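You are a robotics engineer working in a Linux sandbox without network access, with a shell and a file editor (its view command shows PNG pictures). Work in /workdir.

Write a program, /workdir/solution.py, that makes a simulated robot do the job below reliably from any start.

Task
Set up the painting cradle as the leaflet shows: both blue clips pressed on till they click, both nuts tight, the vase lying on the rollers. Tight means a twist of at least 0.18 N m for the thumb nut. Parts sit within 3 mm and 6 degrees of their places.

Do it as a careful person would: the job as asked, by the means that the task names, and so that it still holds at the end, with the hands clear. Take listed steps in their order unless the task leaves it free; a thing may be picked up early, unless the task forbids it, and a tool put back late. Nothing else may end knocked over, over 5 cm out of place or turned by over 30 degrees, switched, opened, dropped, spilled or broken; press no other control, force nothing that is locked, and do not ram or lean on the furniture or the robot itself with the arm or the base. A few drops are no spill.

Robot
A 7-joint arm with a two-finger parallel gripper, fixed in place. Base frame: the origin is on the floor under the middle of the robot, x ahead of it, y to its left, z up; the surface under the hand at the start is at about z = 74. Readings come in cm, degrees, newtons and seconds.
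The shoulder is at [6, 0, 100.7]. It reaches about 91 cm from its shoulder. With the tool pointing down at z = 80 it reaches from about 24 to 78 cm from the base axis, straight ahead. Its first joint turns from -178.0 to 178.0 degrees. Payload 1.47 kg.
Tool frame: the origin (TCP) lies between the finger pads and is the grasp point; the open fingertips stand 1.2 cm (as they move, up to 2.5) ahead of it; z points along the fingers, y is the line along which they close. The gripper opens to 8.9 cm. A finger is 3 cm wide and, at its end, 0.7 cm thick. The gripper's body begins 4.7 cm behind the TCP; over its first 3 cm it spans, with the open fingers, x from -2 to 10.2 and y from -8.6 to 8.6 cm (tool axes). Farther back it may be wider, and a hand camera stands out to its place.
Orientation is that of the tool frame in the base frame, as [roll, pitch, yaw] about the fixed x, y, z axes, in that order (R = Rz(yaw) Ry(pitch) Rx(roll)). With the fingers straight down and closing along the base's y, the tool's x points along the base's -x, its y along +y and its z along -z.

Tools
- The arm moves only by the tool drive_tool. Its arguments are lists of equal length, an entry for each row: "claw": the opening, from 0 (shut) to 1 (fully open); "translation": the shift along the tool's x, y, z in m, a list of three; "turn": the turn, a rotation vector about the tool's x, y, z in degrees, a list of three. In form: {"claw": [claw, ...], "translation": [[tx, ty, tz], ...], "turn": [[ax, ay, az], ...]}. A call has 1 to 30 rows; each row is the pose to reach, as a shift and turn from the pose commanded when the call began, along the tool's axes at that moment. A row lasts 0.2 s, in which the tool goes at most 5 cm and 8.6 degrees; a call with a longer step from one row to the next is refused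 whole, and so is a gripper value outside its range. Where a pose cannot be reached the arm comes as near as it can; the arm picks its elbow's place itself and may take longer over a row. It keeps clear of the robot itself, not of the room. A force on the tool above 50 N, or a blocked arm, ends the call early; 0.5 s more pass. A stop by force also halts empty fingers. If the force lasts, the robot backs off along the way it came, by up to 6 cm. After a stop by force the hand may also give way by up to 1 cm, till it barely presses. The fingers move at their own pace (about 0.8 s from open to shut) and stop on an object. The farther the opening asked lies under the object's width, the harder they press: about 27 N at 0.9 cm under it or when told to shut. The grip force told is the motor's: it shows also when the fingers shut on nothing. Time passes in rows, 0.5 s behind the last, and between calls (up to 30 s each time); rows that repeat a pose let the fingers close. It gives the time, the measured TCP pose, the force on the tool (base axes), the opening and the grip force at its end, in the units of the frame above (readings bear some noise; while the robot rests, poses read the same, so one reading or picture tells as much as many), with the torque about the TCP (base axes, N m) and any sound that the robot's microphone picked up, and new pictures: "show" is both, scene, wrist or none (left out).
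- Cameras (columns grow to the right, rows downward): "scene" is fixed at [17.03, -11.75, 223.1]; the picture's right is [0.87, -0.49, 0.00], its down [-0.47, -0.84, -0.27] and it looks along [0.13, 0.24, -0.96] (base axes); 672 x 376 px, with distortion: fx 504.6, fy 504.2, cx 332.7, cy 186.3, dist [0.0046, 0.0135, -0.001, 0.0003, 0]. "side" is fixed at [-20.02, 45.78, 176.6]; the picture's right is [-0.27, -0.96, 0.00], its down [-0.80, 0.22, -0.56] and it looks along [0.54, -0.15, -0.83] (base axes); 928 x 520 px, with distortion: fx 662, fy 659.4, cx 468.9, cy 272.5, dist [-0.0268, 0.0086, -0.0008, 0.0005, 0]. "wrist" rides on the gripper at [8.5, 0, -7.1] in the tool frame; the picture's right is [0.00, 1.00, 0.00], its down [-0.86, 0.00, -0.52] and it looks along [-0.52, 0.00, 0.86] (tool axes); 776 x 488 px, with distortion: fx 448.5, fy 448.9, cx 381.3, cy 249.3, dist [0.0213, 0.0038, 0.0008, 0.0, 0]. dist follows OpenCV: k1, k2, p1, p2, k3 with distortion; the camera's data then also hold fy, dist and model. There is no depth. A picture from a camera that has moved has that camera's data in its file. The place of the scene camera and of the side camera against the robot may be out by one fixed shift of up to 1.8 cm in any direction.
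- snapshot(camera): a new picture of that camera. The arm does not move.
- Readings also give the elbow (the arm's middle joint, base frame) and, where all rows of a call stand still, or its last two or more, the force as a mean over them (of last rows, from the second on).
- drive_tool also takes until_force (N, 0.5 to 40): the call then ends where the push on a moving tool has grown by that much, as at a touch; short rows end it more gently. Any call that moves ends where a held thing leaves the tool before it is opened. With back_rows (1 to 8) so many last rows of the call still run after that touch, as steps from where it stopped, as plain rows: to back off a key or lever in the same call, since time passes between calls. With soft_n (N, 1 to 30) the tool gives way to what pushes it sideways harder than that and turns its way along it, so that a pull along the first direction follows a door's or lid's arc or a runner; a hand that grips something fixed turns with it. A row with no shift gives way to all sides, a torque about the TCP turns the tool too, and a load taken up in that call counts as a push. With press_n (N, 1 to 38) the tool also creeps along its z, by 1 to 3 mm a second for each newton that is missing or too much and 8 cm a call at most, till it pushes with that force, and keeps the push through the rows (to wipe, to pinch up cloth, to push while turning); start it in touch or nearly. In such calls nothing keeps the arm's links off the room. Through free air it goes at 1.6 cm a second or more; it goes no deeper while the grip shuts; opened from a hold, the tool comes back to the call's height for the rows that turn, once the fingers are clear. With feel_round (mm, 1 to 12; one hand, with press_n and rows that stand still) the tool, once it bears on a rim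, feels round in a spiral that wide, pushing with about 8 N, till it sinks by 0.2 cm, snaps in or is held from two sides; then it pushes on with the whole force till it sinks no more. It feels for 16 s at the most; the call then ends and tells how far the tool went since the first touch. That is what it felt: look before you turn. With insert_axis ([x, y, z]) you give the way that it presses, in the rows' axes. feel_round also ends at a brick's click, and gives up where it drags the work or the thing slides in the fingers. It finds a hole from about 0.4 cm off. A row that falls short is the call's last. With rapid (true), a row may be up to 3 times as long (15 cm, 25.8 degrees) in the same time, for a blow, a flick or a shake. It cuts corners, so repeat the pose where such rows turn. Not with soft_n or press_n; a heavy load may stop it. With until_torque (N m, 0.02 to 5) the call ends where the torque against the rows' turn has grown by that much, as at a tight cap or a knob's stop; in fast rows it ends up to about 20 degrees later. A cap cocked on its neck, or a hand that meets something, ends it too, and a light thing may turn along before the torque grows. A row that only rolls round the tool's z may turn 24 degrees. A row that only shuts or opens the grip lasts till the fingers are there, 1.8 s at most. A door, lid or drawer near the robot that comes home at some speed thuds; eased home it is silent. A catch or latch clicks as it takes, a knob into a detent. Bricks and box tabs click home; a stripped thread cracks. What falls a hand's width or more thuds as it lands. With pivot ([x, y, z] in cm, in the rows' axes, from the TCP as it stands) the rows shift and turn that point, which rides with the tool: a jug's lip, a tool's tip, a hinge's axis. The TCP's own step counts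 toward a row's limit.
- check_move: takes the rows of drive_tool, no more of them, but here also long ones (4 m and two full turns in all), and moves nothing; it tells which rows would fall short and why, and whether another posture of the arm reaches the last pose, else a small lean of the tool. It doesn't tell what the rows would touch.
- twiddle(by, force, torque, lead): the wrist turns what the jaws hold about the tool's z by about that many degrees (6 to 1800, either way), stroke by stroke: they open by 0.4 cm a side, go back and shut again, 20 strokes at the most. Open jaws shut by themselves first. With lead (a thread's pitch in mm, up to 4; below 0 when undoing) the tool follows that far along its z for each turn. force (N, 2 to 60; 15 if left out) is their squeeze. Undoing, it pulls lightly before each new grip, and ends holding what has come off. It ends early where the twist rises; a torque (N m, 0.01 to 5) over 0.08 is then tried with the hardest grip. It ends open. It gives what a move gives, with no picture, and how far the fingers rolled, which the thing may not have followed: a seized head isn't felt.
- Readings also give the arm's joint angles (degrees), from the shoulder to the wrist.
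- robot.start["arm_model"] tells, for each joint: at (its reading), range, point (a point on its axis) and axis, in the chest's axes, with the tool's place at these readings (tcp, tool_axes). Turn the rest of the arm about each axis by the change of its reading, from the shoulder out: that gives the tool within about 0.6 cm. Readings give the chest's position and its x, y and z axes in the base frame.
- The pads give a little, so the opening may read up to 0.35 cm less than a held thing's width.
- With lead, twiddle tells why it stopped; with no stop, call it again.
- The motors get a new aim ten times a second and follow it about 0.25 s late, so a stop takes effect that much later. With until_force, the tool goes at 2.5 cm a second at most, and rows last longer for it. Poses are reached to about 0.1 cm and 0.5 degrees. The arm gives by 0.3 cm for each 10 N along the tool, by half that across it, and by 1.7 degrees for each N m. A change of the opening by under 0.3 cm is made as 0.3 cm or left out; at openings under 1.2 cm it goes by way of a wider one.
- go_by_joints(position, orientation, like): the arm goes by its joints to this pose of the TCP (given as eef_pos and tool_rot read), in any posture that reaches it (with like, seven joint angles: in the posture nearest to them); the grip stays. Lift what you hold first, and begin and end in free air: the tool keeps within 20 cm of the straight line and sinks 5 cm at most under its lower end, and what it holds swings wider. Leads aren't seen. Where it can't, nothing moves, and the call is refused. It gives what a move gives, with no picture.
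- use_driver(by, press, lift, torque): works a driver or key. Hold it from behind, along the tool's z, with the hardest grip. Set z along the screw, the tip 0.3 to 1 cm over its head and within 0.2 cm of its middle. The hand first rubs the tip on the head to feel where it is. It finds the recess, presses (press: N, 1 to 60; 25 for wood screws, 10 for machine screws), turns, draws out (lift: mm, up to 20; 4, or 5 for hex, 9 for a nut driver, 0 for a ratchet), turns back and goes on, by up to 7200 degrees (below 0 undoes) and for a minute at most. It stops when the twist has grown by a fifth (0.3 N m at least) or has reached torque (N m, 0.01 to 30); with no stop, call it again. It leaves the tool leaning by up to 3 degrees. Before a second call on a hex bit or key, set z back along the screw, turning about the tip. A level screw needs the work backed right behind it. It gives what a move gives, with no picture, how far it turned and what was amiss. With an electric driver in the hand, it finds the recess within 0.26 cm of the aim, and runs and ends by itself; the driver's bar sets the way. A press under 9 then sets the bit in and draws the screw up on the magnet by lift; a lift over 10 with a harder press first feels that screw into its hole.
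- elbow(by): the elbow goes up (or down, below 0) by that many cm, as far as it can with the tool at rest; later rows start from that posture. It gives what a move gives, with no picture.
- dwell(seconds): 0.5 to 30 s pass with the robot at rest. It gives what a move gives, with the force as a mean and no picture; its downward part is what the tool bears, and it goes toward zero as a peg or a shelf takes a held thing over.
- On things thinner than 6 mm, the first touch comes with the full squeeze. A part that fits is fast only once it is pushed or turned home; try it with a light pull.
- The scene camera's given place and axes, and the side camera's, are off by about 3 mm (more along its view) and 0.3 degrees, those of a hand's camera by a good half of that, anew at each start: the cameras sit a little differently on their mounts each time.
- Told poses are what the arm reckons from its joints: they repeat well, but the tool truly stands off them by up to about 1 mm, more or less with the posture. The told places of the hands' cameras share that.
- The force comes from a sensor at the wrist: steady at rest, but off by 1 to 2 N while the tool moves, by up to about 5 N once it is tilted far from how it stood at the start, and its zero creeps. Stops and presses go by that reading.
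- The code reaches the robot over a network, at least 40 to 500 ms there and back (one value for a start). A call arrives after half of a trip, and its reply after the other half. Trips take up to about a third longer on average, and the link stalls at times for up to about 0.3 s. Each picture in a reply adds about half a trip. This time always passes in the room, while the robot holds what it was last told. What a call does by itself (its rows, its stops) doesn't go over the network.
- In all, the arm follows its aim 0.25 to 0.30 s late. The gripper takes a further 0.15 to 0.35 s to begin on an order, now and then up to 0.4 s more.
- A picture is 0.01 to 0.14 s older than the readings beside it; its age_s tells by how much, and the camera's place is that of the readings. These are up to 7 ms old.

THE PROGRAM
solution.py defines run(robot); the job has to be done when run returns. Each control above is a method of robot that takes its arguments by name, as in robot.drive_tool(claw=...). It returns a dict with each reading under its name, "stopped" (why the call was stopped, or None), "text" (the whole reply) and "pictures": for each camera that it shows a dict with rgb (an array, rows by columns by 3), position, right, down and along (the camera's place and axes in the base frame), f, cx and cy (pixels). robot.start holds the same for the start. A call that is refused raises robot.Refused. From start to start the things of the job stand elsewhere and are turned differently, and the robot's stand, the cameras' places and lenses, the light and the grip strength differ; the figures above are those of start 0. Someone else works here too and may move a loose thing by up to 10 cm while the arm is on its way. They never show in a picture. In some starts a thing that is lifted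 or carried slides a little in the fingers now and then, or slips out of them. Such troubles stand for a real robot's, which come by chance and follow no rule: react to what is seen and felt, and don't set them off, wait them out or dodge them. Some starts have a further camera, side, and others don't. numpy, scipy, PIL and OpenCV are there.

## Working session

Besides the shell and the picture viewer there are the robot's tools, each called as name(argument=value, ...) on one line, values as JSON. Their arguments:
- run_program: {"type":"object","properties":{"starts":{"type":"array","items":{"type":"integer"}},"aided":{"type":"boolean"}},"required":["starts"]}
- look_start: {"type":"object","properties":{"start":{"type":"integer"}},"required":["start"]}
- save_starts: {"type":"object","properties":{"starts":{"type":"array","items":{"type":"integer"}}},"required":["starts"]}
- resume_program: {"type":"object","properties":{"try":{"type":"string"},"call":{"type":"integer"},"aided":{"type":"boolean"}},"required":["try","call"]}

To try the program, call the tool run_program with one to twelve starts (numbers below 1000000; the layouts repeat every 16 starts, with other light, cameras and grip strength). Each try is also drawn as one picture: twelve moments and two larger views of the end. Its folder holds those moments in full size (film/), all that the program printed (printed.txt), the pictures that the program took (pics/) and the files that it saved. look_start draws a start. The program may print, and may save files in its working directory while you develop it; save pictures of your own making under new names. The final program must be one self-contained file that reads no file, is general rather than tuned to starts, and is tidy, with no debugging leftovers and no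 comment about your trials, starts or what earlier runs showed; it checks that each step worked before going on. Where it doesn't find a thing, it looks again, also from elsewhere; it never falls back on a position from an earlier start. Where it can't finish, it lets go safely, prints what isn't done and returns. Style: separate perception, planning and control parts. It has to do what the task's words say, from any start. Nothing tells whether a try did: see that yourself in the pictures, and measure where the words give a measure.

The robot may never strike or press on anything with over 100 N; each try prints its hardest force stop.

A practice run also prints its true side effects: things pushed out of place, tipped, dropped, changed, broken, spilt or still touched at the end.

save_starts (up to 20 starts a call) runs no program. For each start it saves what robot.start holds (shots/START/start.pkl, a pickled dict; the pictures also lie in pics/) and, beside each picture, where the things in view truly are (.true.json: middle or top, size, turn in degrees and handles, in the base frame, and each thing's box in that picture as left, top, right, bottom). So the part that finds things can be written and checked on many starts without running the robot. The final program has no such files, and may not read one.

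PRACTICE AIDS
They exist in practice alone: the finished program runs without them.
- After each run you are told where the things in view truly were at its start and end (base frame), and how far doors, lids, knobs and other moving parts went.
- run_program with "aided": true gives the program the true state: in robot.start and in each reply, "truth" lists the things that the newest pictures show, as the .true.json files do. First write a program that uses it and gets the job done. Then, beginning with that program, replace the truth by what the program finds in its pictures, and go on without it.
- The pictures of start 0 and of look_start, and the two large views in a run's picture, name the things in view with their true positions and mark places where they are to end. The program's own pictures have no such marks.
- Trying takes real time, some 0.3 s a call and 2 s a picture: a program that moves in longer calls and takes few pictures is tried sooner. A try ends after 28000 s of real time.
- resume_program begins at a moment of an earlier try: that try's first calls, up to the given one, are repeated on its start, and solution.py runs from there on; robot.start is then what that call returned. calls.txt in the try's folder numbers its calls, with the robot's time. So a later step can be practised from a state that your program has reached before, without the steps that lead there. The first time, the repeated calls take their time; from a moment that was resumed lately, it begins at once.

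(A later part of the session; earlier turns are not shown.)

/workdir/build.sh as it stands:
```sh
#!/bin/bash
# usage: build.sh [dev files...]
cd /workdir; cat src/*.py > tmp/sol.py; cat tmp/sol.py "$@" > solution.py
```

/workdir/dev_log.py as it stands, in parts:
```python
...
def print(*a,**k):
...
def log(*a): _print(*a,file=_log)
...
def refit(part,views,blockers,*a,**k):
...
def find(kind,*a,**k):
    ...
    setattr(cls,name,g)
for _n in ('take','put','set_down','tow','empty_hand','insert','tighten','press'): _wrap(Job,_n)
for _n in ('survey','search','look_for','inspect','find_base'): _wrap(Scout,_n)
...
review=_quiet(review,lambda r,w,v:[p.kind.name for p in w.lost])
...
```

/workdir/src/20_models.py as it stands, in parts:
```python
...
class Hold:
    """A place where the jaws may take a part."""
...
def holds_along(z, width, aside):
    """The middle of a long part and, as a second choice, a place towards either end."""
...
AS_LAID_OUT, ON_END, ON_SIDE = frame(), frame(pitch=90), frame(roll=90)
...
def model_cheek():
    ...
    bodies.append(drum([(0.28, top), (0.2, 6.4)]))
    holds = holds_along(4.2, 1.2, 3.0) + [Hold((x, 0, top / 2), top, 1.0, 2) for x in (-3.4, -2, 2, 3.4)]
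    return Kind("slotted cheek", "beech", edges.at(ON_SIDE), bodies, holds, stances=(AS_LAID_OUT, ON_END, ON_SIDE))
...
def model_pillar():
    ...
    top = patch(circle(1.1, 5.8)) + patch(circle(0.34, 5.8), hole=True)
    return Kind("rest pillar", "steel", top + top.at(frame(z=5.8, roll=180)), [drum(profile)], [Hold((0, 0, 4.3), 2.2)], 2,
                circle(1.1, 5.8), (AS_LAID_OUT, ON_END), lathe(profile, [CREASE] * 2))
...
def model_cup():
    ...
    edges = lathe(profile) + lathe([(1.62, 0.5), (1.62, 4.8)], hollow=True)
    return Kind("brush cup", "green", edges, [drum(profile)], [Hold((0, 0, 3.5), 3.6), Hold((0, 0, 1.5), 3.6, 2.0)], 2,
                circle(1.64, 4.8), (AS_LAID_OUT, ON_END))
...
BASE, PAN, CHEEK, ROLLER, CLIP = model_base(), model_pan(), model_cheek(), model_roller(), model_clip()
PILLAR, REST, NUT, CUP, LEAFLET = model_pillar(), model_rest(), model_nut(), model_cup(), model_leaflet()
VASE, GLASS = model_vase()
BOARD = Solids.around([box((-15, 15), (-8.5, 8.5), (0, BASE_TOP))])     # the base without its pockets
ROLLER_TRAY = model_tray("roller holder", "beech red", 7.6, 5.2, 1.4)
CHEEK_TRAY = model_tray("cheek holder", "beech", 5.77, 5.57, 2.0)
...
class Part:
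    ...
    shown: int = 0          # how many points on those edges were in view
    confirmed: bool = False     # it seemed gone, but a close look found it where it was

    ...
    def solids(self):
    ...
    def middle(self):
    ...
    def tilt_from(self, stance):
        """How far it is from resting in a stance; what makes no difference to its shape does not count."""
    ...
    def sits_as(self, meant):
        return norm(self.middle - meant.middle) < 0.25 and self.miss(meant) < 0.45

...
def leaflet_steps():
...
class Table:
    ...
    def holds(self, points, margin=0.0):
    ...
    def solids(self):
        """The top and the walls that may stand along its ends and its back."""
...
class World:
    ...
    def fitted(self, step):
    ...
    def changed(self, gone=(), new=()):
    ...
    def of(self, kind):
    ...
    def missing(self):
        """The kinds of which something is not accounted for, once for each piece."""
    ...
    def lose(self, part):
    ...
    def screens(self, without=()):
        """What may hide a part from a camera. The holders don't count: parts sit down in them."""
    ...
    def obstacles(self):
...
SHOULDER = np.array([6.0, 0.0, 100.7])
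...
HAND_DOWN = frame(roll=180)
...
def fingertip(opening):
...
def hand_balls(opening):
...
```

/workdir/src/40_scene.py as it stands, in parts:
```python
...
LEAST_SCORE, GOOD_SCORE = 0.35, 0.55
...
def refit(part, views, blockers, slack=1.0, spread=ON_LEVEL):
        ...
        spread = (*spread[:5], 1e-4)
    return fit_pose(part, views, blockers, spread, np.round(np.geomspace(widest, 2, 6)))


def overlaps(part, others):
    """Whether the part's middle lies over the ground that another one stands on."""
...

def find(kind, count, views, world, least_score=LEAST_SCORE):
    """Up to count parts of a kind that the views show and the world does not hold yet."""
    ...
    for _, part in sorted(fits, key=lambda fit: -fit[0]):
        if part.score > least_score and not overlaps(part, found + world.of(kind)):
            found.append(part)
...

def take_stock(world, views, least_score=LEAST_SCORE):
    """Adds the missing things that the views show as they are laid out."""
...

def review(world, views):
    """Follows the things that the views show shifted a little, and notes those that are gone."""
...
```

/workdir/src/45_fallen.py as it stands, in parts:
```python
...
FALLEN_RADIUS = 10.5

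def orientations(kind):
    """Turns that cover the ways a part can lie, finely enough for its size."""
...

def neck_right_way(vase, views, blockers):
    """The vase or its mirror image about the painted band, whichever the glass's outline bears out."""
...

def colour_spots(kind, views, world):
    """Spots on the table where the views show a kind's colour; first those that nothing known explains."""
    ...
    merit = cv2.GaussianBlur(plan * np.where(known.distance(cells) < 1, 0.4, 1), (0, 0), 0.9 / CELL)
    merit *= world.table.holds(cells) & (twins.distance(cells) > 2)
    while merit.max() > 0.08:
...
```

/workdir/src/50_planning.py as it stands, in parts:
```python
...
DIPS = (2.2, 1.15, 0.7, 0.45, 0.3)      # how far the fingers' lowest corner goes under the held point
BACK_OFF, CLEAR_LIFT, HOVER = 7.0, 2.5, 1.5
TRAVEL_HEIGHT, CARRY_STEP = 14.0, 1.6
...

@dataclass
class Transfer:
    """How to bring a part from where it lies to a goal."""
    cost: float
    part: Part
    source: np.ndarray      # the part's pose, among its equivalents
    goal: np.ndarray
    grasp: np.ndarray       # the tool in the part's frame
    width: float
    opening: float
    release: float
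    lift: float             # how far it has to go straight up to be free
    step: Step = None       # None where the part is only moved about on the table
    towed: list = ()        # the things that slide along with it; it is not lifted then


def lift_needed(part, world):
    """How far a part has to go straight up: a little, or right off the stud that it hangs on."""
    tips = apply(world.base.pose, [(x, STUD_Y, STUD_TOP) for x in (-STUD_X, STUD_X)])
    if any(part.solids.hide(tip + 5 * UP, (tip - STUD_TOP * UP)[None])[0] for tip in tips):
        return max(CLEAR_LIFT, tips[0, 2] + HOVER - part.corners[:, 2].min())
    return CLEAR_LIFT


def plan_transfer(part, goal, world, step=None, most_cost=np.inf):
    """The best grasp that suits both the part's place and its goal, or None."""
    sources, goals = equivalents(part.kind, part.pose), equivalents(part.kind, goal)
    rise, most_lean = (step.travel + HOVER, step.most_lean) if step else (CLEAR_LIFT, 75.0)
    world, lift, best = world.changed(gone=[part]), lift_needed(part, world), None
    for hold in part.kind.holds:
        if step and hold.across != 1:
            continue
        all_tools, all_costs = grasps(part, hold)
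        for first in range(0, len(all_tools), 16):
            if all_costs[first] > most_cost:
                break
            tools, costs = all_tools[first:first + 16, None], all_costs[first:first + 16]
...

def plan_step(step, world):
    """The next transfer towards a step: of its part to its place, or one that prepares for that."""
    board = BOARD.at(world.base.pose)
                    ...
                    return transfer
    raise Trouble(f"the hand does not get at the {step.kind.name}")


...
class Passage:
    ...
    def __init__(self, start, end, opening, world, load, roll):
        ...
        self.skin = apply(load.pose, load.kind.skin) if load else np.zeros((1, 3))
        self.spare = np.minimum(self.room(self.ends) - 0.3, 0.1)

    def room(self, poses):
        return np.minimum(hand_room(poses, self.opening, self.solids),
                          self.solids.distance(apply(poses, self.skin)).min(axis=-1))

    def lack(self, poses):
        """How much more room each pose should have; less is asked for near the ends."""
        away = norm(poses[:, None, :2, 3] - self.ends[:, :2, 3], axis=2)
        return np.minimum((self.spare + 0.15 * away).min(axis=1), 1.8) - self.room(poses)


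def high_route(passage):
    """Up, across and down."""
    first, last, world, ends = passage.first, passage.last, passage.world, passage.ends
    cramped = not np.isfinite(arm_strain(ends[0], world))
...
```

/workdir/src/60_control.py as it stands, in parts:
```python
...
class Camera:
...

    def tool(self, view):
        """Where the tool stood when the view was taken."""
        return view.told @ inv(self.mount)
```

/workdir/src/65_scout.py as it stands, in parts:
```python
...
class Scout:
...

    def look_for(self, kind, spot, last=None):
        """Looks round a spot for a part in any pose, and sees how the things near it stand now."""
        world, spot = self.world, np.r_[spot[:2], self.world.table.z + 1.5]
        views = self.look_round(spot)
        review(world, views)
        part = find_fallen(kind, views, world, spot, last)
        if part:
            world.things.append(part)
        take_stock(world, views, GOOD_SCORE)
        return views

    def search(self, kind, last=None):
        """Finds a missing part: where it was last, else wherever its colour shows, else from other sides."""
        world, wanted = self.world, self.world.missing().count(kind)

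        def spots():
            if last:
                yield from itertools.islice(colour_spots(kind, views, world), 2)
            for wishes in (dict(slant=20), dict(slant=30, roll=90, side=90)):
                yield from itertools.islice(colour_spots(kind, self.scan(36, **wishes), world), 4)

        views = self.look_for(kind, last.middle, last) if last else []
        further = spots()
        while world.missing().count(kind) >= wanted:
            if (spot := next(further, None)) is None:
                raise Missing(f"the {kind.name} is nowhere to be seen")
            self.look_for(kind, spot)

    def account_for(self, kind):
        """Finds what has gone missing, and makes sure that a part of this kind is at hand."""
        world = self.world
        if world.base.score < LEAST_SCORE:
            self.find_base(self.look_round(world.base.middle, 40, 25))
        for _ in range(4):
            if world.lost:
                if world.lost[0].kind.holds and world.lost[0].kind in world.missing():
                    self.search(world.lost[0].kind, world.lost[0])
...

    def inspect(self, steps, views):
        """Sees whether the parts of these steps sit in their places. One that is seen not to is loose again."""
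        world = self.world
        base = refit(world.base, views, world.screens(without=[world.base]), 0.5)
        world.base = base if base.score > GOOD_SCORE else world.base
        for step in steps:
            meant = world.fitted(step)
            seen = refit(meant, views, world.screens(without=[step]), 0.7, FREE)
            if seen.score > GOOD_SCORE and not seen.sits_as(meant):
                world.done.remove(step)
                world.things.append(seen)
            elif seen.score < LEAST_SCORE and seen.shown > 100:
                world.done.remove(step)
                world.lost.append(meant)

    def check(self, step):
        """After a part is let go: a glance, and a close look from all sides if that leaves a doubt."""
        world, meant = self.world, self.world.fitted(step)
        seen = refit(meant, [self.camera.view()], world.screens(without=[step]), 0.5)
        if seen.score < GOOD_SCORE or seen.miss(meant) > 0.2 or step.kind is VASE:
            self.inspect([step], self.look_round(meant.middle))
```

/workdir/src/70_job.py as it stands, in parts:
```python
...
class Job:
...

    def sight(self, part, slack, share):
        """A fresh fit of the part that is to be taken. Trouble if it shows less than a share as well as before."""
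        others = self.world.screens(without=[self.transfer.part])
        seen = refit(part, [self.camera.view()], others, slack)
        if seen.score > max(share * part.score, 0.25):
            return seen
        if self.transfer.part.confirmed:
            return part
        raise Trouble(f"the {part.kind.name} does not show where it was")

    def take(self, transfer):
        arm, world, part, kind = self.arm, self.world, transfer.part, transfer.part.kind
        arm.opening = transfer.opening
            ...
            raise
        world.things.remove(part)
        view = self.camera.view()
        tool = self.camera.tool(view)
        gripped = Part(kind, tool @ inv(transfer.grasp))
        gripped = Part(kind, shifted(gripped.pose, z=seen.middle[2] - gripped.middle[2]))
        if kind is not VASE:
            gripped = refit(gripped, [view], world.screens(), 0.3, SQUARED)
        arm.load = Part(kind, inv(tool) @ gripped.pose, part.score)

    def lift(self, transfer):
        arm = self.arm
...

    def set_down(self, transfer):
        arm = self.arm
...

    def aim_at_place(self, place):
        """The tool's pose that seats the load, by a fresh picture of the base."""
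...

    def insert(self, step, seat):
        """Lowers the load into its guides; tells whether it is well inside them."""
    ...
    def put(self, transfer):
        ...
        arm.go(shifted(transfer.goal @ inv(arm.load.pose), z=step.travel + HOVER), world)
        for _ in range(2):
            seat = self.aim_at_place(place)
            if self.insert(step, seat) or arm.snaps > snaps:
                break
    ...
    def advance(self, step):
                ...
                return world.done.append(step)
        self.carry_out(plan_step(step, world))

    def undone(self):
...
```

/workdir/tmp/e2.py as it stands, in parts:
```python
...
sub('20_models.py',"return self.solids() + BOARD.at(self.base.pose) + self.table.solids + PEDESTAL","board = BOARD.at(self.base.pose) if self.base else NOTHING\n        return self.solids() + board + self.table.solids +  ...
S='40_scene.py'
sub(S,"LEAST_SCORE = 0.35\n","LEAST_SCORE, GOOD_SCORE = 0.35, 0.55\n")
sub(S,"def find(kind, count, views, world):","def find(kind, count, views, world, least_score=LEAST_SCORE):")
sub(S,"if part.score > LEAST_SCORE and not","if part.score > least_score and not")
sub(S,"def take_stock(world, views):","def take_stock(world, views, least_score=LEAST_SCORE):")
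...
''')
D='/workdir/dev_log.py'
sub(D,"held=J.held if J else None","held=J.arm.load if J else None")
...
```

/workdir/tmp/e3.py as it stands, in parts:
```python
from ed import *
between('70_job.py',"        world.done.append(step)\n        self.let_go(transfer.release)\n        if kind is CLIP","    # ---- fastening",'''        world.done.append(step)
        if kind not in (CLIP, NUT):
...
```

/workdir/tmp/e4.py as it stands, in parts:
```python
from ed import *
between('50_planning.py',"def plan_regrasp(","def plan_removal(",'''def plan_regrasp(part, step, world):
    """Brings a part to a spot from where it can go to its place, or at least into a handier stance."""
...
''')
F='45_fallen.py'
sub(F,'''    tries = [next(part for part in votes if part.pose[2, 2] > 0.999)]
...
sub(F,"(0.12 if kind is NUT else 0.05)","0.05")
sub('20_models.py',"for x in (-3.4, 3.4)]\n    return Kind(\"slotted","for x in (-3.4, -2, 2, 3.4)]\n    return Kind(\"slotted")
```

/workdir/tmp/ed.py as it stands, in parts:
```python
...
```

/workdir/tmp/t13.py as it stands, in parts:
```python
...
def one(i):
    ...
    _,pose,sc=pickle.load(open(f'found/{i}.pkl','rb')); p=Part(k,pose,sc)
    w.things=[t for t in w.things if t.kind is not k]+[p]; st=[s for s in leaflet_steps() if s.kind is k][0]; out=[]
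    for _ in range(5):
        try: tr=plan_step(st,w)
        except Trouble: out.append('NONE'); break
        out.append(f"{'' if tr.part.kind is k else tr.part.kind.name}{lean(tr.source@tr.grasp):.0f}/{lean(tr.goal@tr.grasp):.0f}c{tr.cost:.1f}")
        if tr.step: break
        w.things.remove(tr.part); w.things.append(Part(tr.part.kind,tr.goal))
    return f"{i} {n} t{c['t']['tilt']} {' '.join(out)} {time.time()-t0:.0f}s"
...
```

```bash
cd /workdir/tmp; export OMP_NUM_THREADS=1 OPENBLAS_NUM_THREADS=1; cat > e5.py <<'EOF'
from ed import *
F='45_fallen.py'
between(F,"def neck_right_way(","def colour_spots(",'''def hollow_shows(part, views, z, radius, rim):
    """How much darker than its rim the middle of a round part's end is; 0 if no view faces that end."""
    out, shares = part.pose[:3, 2] * np.sign(z - part.kind.middle[2]), []
    rings = apply(part.pose, np.array([circle(radius, z), circle(rim, z)]))
    for view in views:
        if unit(view.eye - rings[0, 0]) @ out > 0.35 and view.sees(rings[1]).all():
            inner, outer = np.median(sample(view.rgb.mean(axis=2), view.project(rings)), axis=1)
            shares.append(1 - (inner + 1) / (outer + 1))
    return np.median(shares) - 0.2 if shares else 0.0


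def right_way_round(part, views, blockers):
    """The part or its mirror image, where their outlines are alike: a hollow or the vase's neck tells."""
    mirrors = {VASE: (4.55, lambda vase: refit(Part(GLASS, vase.pose), views, blockers, 0.2, [0.03] * 6).score),
               NUT: (1.5, lambda nut: hollow_shows(nut, views, 0.0, 0.12, 0.8)),
               CUP: (4.8, lambda cup: hollow_shows(cup, views, 4.8, 1.1, 1.71))}
    if part.kind not in mirrors:
        return part
    length, evidence = mirrors[part.kind]
    mirrored = refit(Part(part.kind, part.pose @ frame(z=length, roll=180)), views, blockers, 0.3, FREE)
    return max(part, mirrored, key=evidence)


def find_fallen(kind, views, world, centre, last=None):
    """A part of this kind that lies near a centre, in whatever pose or still as it was last; or None."""
    votes = sorted(outline_votes(kind, views, world, centre, FALLEN_RADIUS), key=lambda part: -part.score)
    tries = [next(part for part in votes if part.pose[2, 2] > 0.999)]
    for part in votes[:300]:
        if len(tries) < 14 and all(part.miss(other) > 0.8 or part.pose[2, :3] @ other.pose[2, :3] < 0 for other in tries):
            tries.append(part)
    blockers, ground = world.screens(), world.obstacles()
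    fits = [refit(refit(part, views, blockers, 0.7, FREE), views, blockers, 0.3, FREE) for part in tries]
    stood = [Part(kind, frame(*part.middle, heading(part.pose[:3, 0])) @ frame(*-kind.middle))
             for part in sorted(fits, key=lambda part: -part.score)[:2]]
    fits += [refit(part, views, blockers, 0.7, ANY_HEIGHT) for part in tries[:1] + stood]
    fits = [right_way_round(part, views, blockers) for part in fits if certainty(part) > -0.05]
    if last and (same := refit(last, views, blockers, 0.5)).score > 0.8 * last.score:
        fits.append(replace(same, confirmed=True))

    def rests(part):
        skin = apply(part.pose, kind.skin)
        return ground.distance(skin).min() < 0.5 and (blockers + world.table.solids).distance(skin).min() > -0.55

    good = [part for part in fits if (part.confirmed or certainty(part) > 0) and rests(part)]
    if not good:
        return None
    best = max(good, key=lambda part: part.score + 0.15 * np.log(part.shown) + 0.1 * part.confirmed
               + 0.05 * (part.pose[2, 2] > 0.99))
    return best if best.confirmed else levelled(best, views, blockers)


''')
sub(F,"def orientations(kind):",'''def certainty(part):
    """By how much a fit's score passes what a false one reaches. Steel shows weakly, and shadows pass for black."""
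    return part.score - {PILLAR: 0.42, NUT: 0.64}.get(part.kind, GOOD_SCORE)


def orientations(kind):''')
sub(F,"merit *= world.table.holds(cells) &","merit *= world.table.holds(cells, 1.5) &")
S='40_scene.py'
sub(S,"def find(kind, count, views, world, least_score=LEAST_SCORE):","def find(kind, count, views, world):")
sub(S,"if part.score > least_score and not","if part.score > LEAST_SCORE and not")
between(S,"def take_stock(","def review(",'''def take_stock(world, views, kinds=None):
    """Adds the missing things, or those of some kinds, that the views show as they are laid out."""
    for kind, count in Counter(world.missing()).items():
        if kinds is None or kind in kinds:
            world.things += find(kind, count, views, world)


''')
C='65_scout.py'
between(C,"    def look_for(","    def account_for(",'''    def look_for(self, kind, spot, last=None):
        """Looks round a spot for a part in any pose, and sees how the things near it stand now."""
        world, spot = self.world, np.r_[spot[:2], self.world.table.z + 1.5]
        views = self.look_round(spot)
        review(world, views)
        take_stock(world, views, (CHEEK_TRAY, ROLLER_TRAY))
        return find_fallen(kind, views, world, spot, last), views

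    def sightings(self, kind, last):
        """Looks for a part where it was last, then wherever its colour shows, then from other sides."""
        world = self.world
        if last:
            part, views = self.look_for(kind, last.middle, last)
            yield part
            for spot in itertools.islice(colour_spots(kind, views, world), 2):
                yield self.look_for(kind, spot)[0]
        for wishes in (dict(slant=20), dict(slant=30, roll=90, side=90)):
            views = self.scan(36, **wishes)
            for spot in itertools.islice(colour_spots(kind, views, world), 3):
                yield self.look_for(kind, spot)[0]
            yield from find(kind, 1, views, world)

    def search(self, kind, last=None):
        """Finds a missing part. A weak sighting, or one that has misled before, counts only if none is better."""
        best, most = None, -np.inf
        for part in filter(None, self.sightings(kind, last)):
            doubts = sum(norm(pose[:3, 3] - part.middle) < 3 for pose in self.world.failed)
            if (merit := certainty(part) + 0.2 * part.confirmed - 0.15 * doubts) > most:
                best, most = part, merit
            if most > 0.07:
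                break
        if not best:
            raise Missing(f"the {kind.name} is nowhere to be seen")
        self.world.things.append(best)

''')
between(C,"    def inspect(",None,'''    def inspect(self, steps, views):
        """Sees whether the parts of these steps sit in their places. One that is seen not to is loose again."""
        world = self.world
        base = refit(world.base, views, world.screens(without=[world.base]), 0.5)
        world.base = base if base.score > GOOD_SCORE else world.base
        for step in steps:
            meant = world.fitted(step)
            seen = fit_in_place(meant, views, world.screens(without=[step]))
            if certainty(seen) > 0 and not seen.sits_as(meant):
                world.done.remove(step)
                world.things.append(replace(seen, confirmed=True))
            elif seen.score < LEAST_SCORE and seen.shown > 100:
                world.done.remove(step)
                world.lost.append(meant)

    def check(self, step):
        """After a part is let go: a glance, and a close look from all sides if that leaves a doubt.

        The rollers and the vase always get the close look, as nothing centres them lengthwise.
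        """
        world, meant = self.world, self.world.fitted(step)
        if step.kind not in (ROLLER, VASE):
            seen = refit(meant, [self.camera.view()], world.screens(without=[step]), 0.5)
            if seen.score > GOOD_SCORE and seen.miss(meant) < 0.3:
                return
        self.inspect([step], self.look_round(meant.middle))


''')
sub(S,"def overlaps(part, others):",'''def fit_in_place(meant, views, blockers):
    """How a part really sits that is meant to sit so: just shifted, unless a free fit is clearly better."""
    level = refit(meant, views, blockers, 0.7, UNTURNED)
    free = refit(meant, views, blockers, 0.7, FREE)
    return free if free.score > level.score + 0.1 else level


def overlaps(part, others):''')
M='20_models.py'
sub(M,"        return norm(self.middle - meant.middle) < 0.25 and self.miss(meant) < 0.45","        slack = 0.18 if self.kind in (ROLLER, VASE) else 0.35      # the others are held by their guides\n        return norm(self.middle - meant.middle) < slack and self.miss(meant) < 0.5")
sub(M,"it seemed gone, but a close look found it where it was","a close look from all sides has borne out where it was thought to be")
sub(M,"holds_along(4.2, 1.2, 3.0)","holds_along(4.9, 1.2, 3.0)")
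sub(M,"[Hold((0, 0, 4.3), 2.2)]","[Hold((0, 0, 4.9), 2.2), Hold((0, 0, 3.4), 2.2, 1.0)]")
sub(M,"Hold((0, 0, 3.5), 3.6), Hold((0, 0, 1.5), 3.6, 2.0)","Hold((0, 0, 3.9), 3.6), Hold((0, 0, 1.5), 3.6, 2.0)")
P='50_planning.py'
sub(P,"BACK_OFF, CLEAR_LIFT, HOVER = 7.0, 2.5, 1.5","BACK_OFF, CLEAR_LIFT, HOVER = 7.0, 3.0, 2.6")
sub(P,"        self.spare = np.minimum(self.room(self.ends) - 0.3, 0.1)\n","        self.spare = np.minimum(self.room(self.ends) - 0.3, 0.1)\n        self.low_spare = np.minimum(self.solids.distance(apply(self.ends, self.skin)).min(axis=-1) - 0.3, 1.2)\n")
between(P,"    def room(self, poses):","def high_route",'''    def room(self, poses):
        """The room that the hand has at each pose, and that of the load."""
        return np.array([hand_room(poses, self.opening, self.solids),
                         self.solids.distance(apply(poses, self.skin)).min(axis=-1)])

    def lack(self, poses):
        """How much more room each pose should have; less is asked for near the ends."""
        away = norm(poses[:, None, :2, 3] - self.ends[:, :2, 3], axis=2)
        wanted = np.minimum((self.spare[:, None] + 0.15 * away).min(axis=2), [[1.8], [HOVER]])
        return (wanted - self.room(poses)).max(axis=0)


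''')
between(P,"        self.spare = np.minimum(self.room(self.ends) - 0.3, 0.1)","    def room(",'''        self.spare = np.minimum(self.room(self.ends) - 0.3, [[0.1], [1.6 if load else 0.1]])

''')
J='70_job.py'
between(J,"    def sight(self","    def take(",'''    def sight(self, part, slack, share):
        """A fresh fit of the part that is to be taken. Trouble if it shows less than a share as well as before."""
        others = self.world.screens(without=[self.transfer.part])
        seen = refit(part, [self.camera.view()], others, slack)
        shows = seen.score > max(share * part.score, 0.25)
        if self.transfer.part.confirmed and not (shows and norm(seen.middle - part.middle) > 0.5):
            return part
        if not shows:
            raise Trouble(f"the {part.kind.name} does not show where it was")
        return seen

''')
between(J,"        world.things.remove(part)\n        view = self.camera.view()","    def lift(",'''        world.things.remove(part)
        gripped = Part(kind, arm.pose @ inv(transfer.grasp))
        miss = seen.middle - gripped.middle
        gripped = Part(kind, shifted(gripped.pose, *miss - arm.pose[:3, 1] * (miss @ arm.pose[:3, 1])))
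        if kind is not VASE and not part.confirmed:
            gripped = refit(gripped, [self.camera.view()], world.screens(), 0.3, SQUARED)
        arm.load = Part(kind, inv(arm.pose) @ gripped.pose, part.score)

''')
between(J,"    def aim_at_place(","    def insert(",'''    def sight_base(self):
        """The base as a fresh picture past the load shows it. Trouble if it has moved much."""
        arm, world = self.arm, self.world
        blockers = world.screens(without=[world.base]) + arm.load.solids.at(arm.pose).grown(0.1)
        base = refit(world.base, [self.camera.view()], blockers, 0.5)
        if base.shown < 100:
            return world.base
        if base.score < LEAST_SCORE or gap(base.pose, world.base.pose) > 0.8:
            world.base.score = 0.0
            raise Trouble("the base does not show where it was")
        return base

''')
between(J,"        for _ in range(2):\n            seat = self.aim_at_place(place)","            if self.insert(",'''        for base in (world.base, self.sight_base()):
            seat = base.pose @ place @ inv(arm.load.pose)
''')
sub('60_control.py','''
    def tool(self, view):
        """Where the tool stood when the view was taken."""
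        return view.told @ inv(self.mount)
''','')
EOF
python e5.py; cd ..; ./build.sh dev_log.py; cd tmp; timeout 560 python t12.py 5 14 15 27 37 38 39 40 41 42 43 44 1 7 16 22 32 6 21 0 25 36
```

```text
5 pillar e0.13 t64/64 | 14 pillar e0.11 t90/90 | 15 nut e0.13 t0/0 | 27 vase e0.24 t90/90 | 37 vase e0.40 t90/90 | 38 pillar e0.05 t90/-1 | 39 pillar e22.73 t74/-1 | 40 pillar NOTFOUND | 41 pillar NOTFOUND | 42 nut e0.08 t179/-1 | 43 nut e0.02 t178/-1 | 44 nut e0.07 t0/-1 | 1 cup e0.11 t0/0 | 7 cup e0.18 t0/0 | 16 cup e0.15 t0/0 | 22 cup e0.18 t0/0 | 32 cup e0.16 t0/0 | 6 nut e0.11 t0/0 | 21 nut e0.12 t0/0 | 0 cheek e0.13 t74/76 | 25 cheek e0.17 t90/90 | 36 rest e0.19 t33/35
```

```bash
cd /workdir/tmp; export OMP_NUM_THREADS=1 OPENBLAS_NUM_THREADS=1; cat > e6.py <<'EOF'
from ed import *
sub('45_fallen.py',"blockers, ground = world.screens(), world.obstacles()","blockers, ground = world.screens(), world.changed(gone=world.of(LEAFLET)).obstacles()")
EOF
python e6.py; cd ..; ./build.sh dev_log.py; cd tmp; python t12.py 39 25; cat > t20.py <<'EOF'
from t15 import *
C=pickle.load(open('cases.pkl','rb')); S=[]
for i in (27,37):
    V,w=get(C[i]); S.append((V,w,pickle.load(open(f'found/{i}.pkl','rb'))[1],C[i]['t']['centre'],[]))
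for d in sorted(glob.glob('/workdir/runs/02[1-9]*')):
    run=os.path.basename(d); meta=pickle.load(open(d+'/meta.pkl','rb'))
    for lab,g in itertools.groupby(meta,lambda m:m['label']):
        if lab=='inspect|13':
            g=list(g); V,w=views(run,[m['n'] for m in g]); st=[s for s in w.done if s.kind is VASE]
            S.append((V,w,w.fitted(st[0]).pose,[t['centre'] for t in g[-1]['truth'] if 'vase' in t['name']][0],st))
ims=[]
for V,w,pose,tc,st in S:
    b=w.screens(without=st); out=[]
    for kind,sp in ((VASE,UNTURNED),(VASE,ANY_HEIGHT),(VASE,FREE),(GLASS,UNTURNED)):
        q=refit(Part(kind,pose),V,b,.7,sp); e=q.middle-tc; ax=pose[:3,2]; out.append(f'{q.score:.2f} ax{e@ax:.2f} side{e@np.cross(UP,ax):.2f} z{e[2]:.2f}')
    print(' | '.join(out)); T=shifted(pose,*(tc-Part(VASE,pose).middle))
    ims+=[around(v,tc,380,[Part(VASE,T),Part(GLASS,T)],'',r=7.5) for v in V[1:3]]
sheet(ims[:8],cols=4)
EOF
python t20.py
```

```text
39 pillar NOTFOUND | 25 cheek e0.17 t90/90
0.67 ax0.11 side0.05 z0.21 | 0.67 ax0.12 side0.05 z0.21 | 0.69 ax0.11 side0.06 z0.21 | 0.75 ax0.06 side0.04 z0.21
0.71 ax0.37 side-0.12 z0.11 | 0.64 ax0.22 side-0.13 z0.13 | 0.62 ax0.19 side-0.16 z0.21 | 0.79 ax0.12 side-0.11 z0.11
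0.61 ax0.01 side-0.04 z0.13 | 0.57 ax0.07 side0.05 z0.21 | 0.57 ax0.03 side-0.02 z0.14 | 0.69 ax-0.08 side-0.05 z0.13
0.58 ax0.17 side-0.02 z0.18 | 0.61 ax0.11 side0.13 z0.16 | 0.59 ax0.10 side0.12 z0.05 | 0.71 ax0.07 side0.01 z0.18
0.66 ax0.09 side0.07 z0.18 | 0.65 ax0.08 side0.15 z0.17 | 0.64 ax0.06 side0.13 z0.15 | 0.70 ax0.01 side0.05 z0.18
```

View /workdir/tmp/a.png

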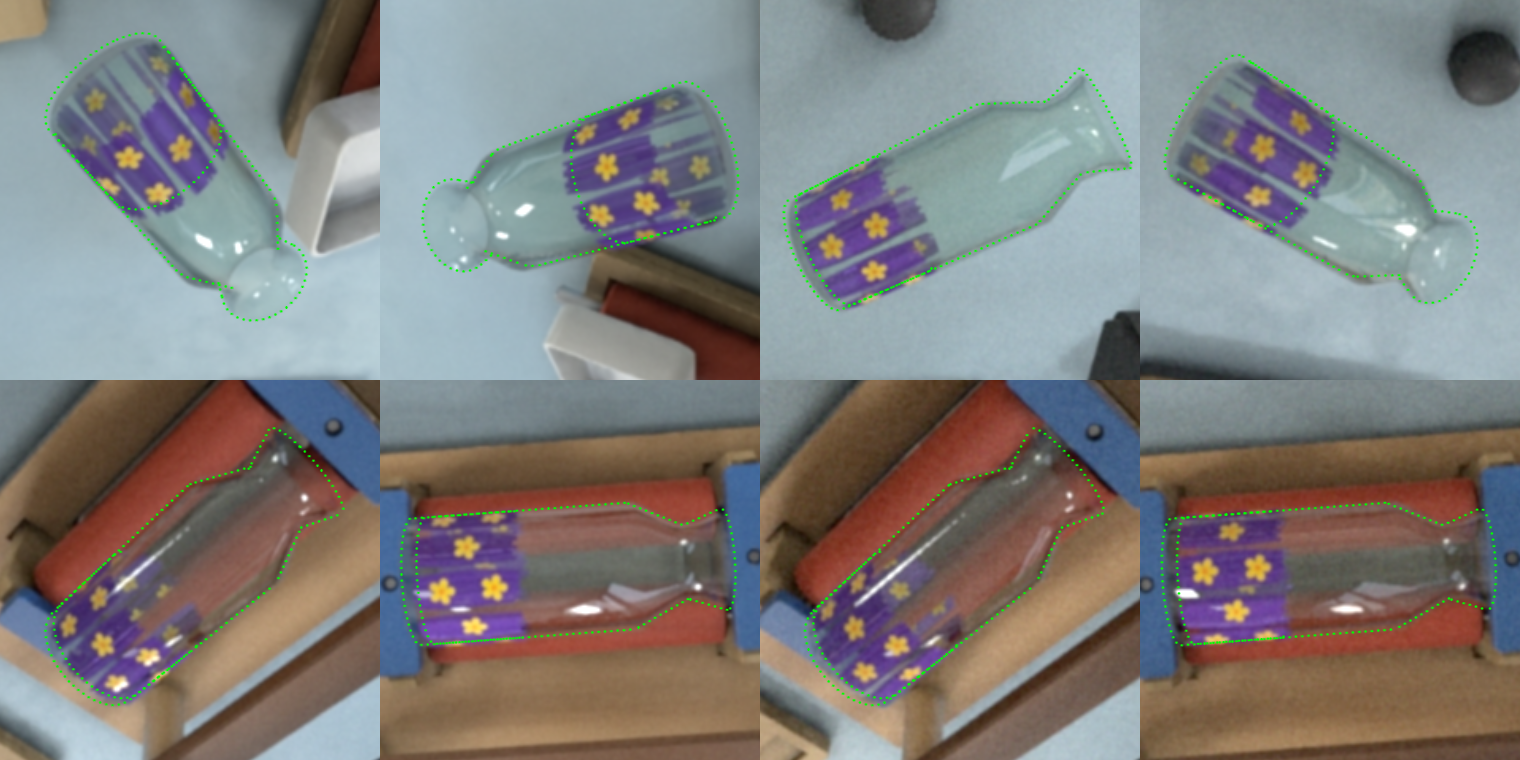

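```bash
cd /workdir/tmp; export OMP_NUM_THREADS=1 OPENBLAS_NUM_THREADS=1; cat > e7.py <<'EOF'
from ed import *
sub('40_scene.py','''    return fit_pose(part, views, blockers, spread, np.round(np.geomspace(widest, 2, 6)))
''','''    fit = fit_pose(part, views, blockers, spread, np.round(np.geomspace(widest, 2, 6)))
    if part.kind is VASE and abs(fit.pose[2, 2]) < 0.7:     # the paint's border is ragged; the glass's is true
        return replace(fit, pose=fit_pose(Part(GLASS, fit.pose), views, blockers, spread, (6, 4, 3, 2, 2)).pose)
    return fit
''')
P='50_planning.py'
sub(P,"def plan_step(step, world):",'''@dataclass
class Shove:
    """A level push with the shut fingers."""
    part: Part
    start: np.ndarray       # of the tool
    shift: np.ndarray


def plan_shove(part, world):
    """Pushes a part that cannot be gripped where it lies into the open and into easy reach."""
    others, skin = world.changed(gone=[part]), apply(part.pose, part.kind.skin)
    things, obstacles, choices = others.solids() + BOARD.at(world.base.pose), others.obstacles(), []
    for length, angle in itertools.product((3.0, 6.0, 10.0), range(0, 360, 15)):
        shift = frame(yaw=angle)[:3, 0] * length
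        rooms = things.distance(skin + np.linspace(0, 1, 8)[:, None, None] * shift).min(axis=1)
        radius = norm((part.middle + shift - SHOULDER)[:2])
        if rooms.min() > min(rooms[0], 0) - 0.2 and world.table.holds(part.middle + shift, 6):
            choices.append((0.15 * length - min(rooms[-1], 5) + 0.4 * excess(abs(radius - 46), 14), shift))
    balls, here = hand_balls(0), polar(frame(*part.middle) @ HAND_DOWN)
    tools = np.array([from_polar(*here[:3], 0, tilt, roll) for tilt in (0, 20, 40) for roll in range(-135, 136, 15)])
    tools[:, :2, 3] -= fingertip(0) * tools[:, :2, 2]
    lowest = (apply(tools, balls[:, :3])[..., 2] - balls[:, 3]).min(axis=1)
    tools[:, 2, 3] += max(skin[:, 2].min() + 0.35, part.middle[2] - 0.6) - lowest
    for _, shift in sorted(choices, key=lambda choice: choice[0]):
        starts = tools.copy()
        while (close := hand_room(starts, 0, part.solids) < 0.4).any():
            starts[close, :3, 3] -= 0.4 * unit(shift)
        way = np.array([shifted(starts, *offset) for offset in (*np.linspace(0, shift, 5), 2 * UP, 5 * UP)])
        costs = arm_strain(way, world).max(axis=0) + np.abs(starts[:, :3, 0] @ unit(shift)) + 0.02 * lean(starts)
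        costs[(hand_room(way, 0, obstacles).min(axis=0) < 0) | (hand_room(way[-2:], 0, part.solids).min(axis=0) < 0)] = np.inf
        if np.isfinite(costs.min()):
            return Shove(part, starts[costs.argmin()], shift + 0.6 * unit(shift))
    return None


def plan_step(step, world):''')
sub(P,'''    raise Trouble(f"the hand does not get at the {step.kind.name}")
''','''    for part in parts + strays:
        if (part in strays or not plan_transfer(part, part.pose, world) or part.tilt_from(AS_LAID_OUT) > 10) and (
                shove := plan_shove(part, world)):
            return shove
    return None
''')
sub(P,'"""The next transfer towards a step: of its part to its place, or one that prepares for that."""','"""The next move towards a step: of its part to its place, or one that prepares for that; or None."""')
J='70_job.py'
sub(J,"    def set_down(self, transfer):",'''    def shove(self, shove):
        arm, world = self.arm, self.world
        arm.open(0)
        arm.go(shifted(shove.start, z=5), world)
        world.lose(shove.part)
        if not arm.probe(shove.start, 6):
            arm.probe(shifted(shove.start, *shove.shift), 10)
            world.lost[-1] = Part(shove.part.kind, shifted(shove.part.pose, *(arm.pose - shove.start)[:2, 3]))
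            arm.move(shifted(arm.aim, *-unit(shove.shift)), 0.5)
        arm.move(shifted(arm.aim, z=6), 1.5)

    def set_down(self, transfer):''')
sub(J,"        self.carry_out(plan_step(step, world))\n",'''        move = plan_step(step, world)
        if move is None:
            for part in world.of(step.kind):
                world.failed.append(frame(*part.middle))
                world.lose(part)
            raise Trouble(f"the hand does not get at the {step.kind.name}")
        return self.shove(move) if isinstance(move, Shove) else self.carry_out(move)
''')
sub('/workdir/dev_log.py',"'take','put',","'take','shove','put',")
EOF
python e7.py; cd ..; cat > dev_mess.py <<'EOF'

UPSIDE=frame(pitch=180); UPSIDE_X=frame(roll=180)
MESS={0:[(CUP,[ON_END,UPSIDE]),(NUT,[ON_END]),(PAN,[ON_END,UPSIDE]),(PILLAR,[ON_END])],
      1:[(CUP,[ON_END]),(NUT,[ON_END,UPSIDE]),(CLIP,[ON_SIDE,UPSIDE_X]),(VASE,[ON_END])],
      2:[(CHEEK,[ON_END,ON_SIDE]),(CLIP,[ON_SIDE]),(CUP,[ON_END]),(PILLAR,[ON_END]),(ROLLER,[AS_LAID_OUT])]}
_assemble=Job.assemble
def _mess(s):
    w=s.world; moved=[]
    for kind,stances in MESS[MESSKEY(w)]:
        try:
            part=min(w.of(kind),key=lambda p:abs(norm((p.middle-SHOULDER)[:2])-48))
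            for stance in stances:
                tr=next((t for places in free_places(w,part,stance,5) if (t:=cheapest(part,places,w))),None)
                if not tr: log('!! MESS no plan',kind.name); break
                s.carry_out(tr); part=w.things[-1]
            moved.append(part)
        except Trouble as e: log('!! MESS',e); s.empty_hand()
    for part in moved:
        w.things.remove(part); w.lost.append(Part(part.kind,shifted(part.pose,3,-2,5)))
    log('!! MESSED')
    _assemble(s)
def MESSKEY(w): return min(range(3),key=lambda i:0 if False else norm(w.of(PAN)[0].middle[:2]-[(60,10.8),(66.2,18.4),(45.4,-27.3)][i])) if False else int(w.of(CUP)[0].middle[0]/5+.5)%3
Job.assemble=_mess
EOF
./build.sh dev_log.py dev_mess.py; cd tmp; python - <<'EOF'
import re
s=open('t13.py').read()
s=s.replace("st=[s for s in leaflet_steps() if s.kind is k][0]","st=[s for s in leaflet_steps() if s.kind is k and not any(np.allclose(s.place,d.place) for d in w.done)][0]")
s=s.replace("""        try: tr=plan_step(st,w)
        except Trouble: out.append('NONE'); break
""","""        tr=plan_step(st,w)
        if tr is None: out.append('NONE'); break
        if isinstance(tr,Shove):
            out.append(f'SHOVE{tr.shift[:2].round()}l{lean(tr.start):.0f}'); w.things.remove(tr.part); w.things.append(Part(k,shifted(tr.part.pose,*tr.shift))); continue
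""")
open('t13.py','w').write(s)
EOF
timeout 500 python t13.py 0 3 10 12 13 15 18 25 35 36 38 42 43 27 37; python - <<'EOF'
import pickle
W=pickle.load(open('/workdir/tmp/worlds.pkl','rb'))
import numpy as np
print({s:int([p for n,p in P if n=='brush cup'][0][0,3]/5+.5)%3 for s,(a,b,P) in sorted(W.items())})
EOF
```

```text
0 cheek t76 47/45c5.5 20/70c3.1 50/40c3.5 15s | 3 clip t0 0/0c1.6 0s | 10 cheek t90 SHOVE[-10.  -3.]l40 20/70c3.1 50/40c3.4 5s | 12 cheek t10 SHOVE[-5. -9.]l40 25/72c3.2 50/40c2.3 5s | 13 clip t83 8/2c3.0 0/0c2.2 0/0c2.2 0/0c2.2 0/0c2.2 18s | 15 nut t0 0/0c1.2 0s | 18 cheek t90 30/60c3.8 15/75c1.5 0/0c0.3 9s | 25 cheek t90 SHOVE[0. 4.]l20 SHOVE[0. 4.]l20 SHOVE[0. 4.]l20 SHOVE[0. 4.]l20 45/45c4.6 6s | 35 cheek t87 15/68c3.2 0/0c0.0 40/50c1.0 0/0c0.3 13s | 36 rest t35 SHOVE[3. 6.]l40 SHOVE[-6.  3.]l0 SHOVE[-3.  1.]l0 SHOVE[-3.  2.]l0 SHOVE[-2. -3.]l0 2s | 38 pillar t-1 40/50c3.3 0s | 42 nut t-1 SHOVE[4. 0.]l0 SHOVE[4. 0.]l0 SHOVE[4. 0.]l0 SHOVE[-1.  3.]l0 SHOVE[-4.  0.]l0 210s | 43 nut t-1 SHOVE[-10.  -3.]l0 SHOVE[-2.  3.]l0 SHOVE[-3.  3.]l0 SHOVE[-3.  3.]l0 SHOVE[-3.  3.]l0 221s | 27 vase t90 6/0c1.3 0s | 37 vase t90 0/0c0.4 0s
{0: 0, 1: 2, 2: 0, 3: 0, 4: 2, 5: 0, 6: 0, 8: 0, 9: 2, 10: 0, 11: 0, 13: 1, 14: 0, 15: 2}
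```

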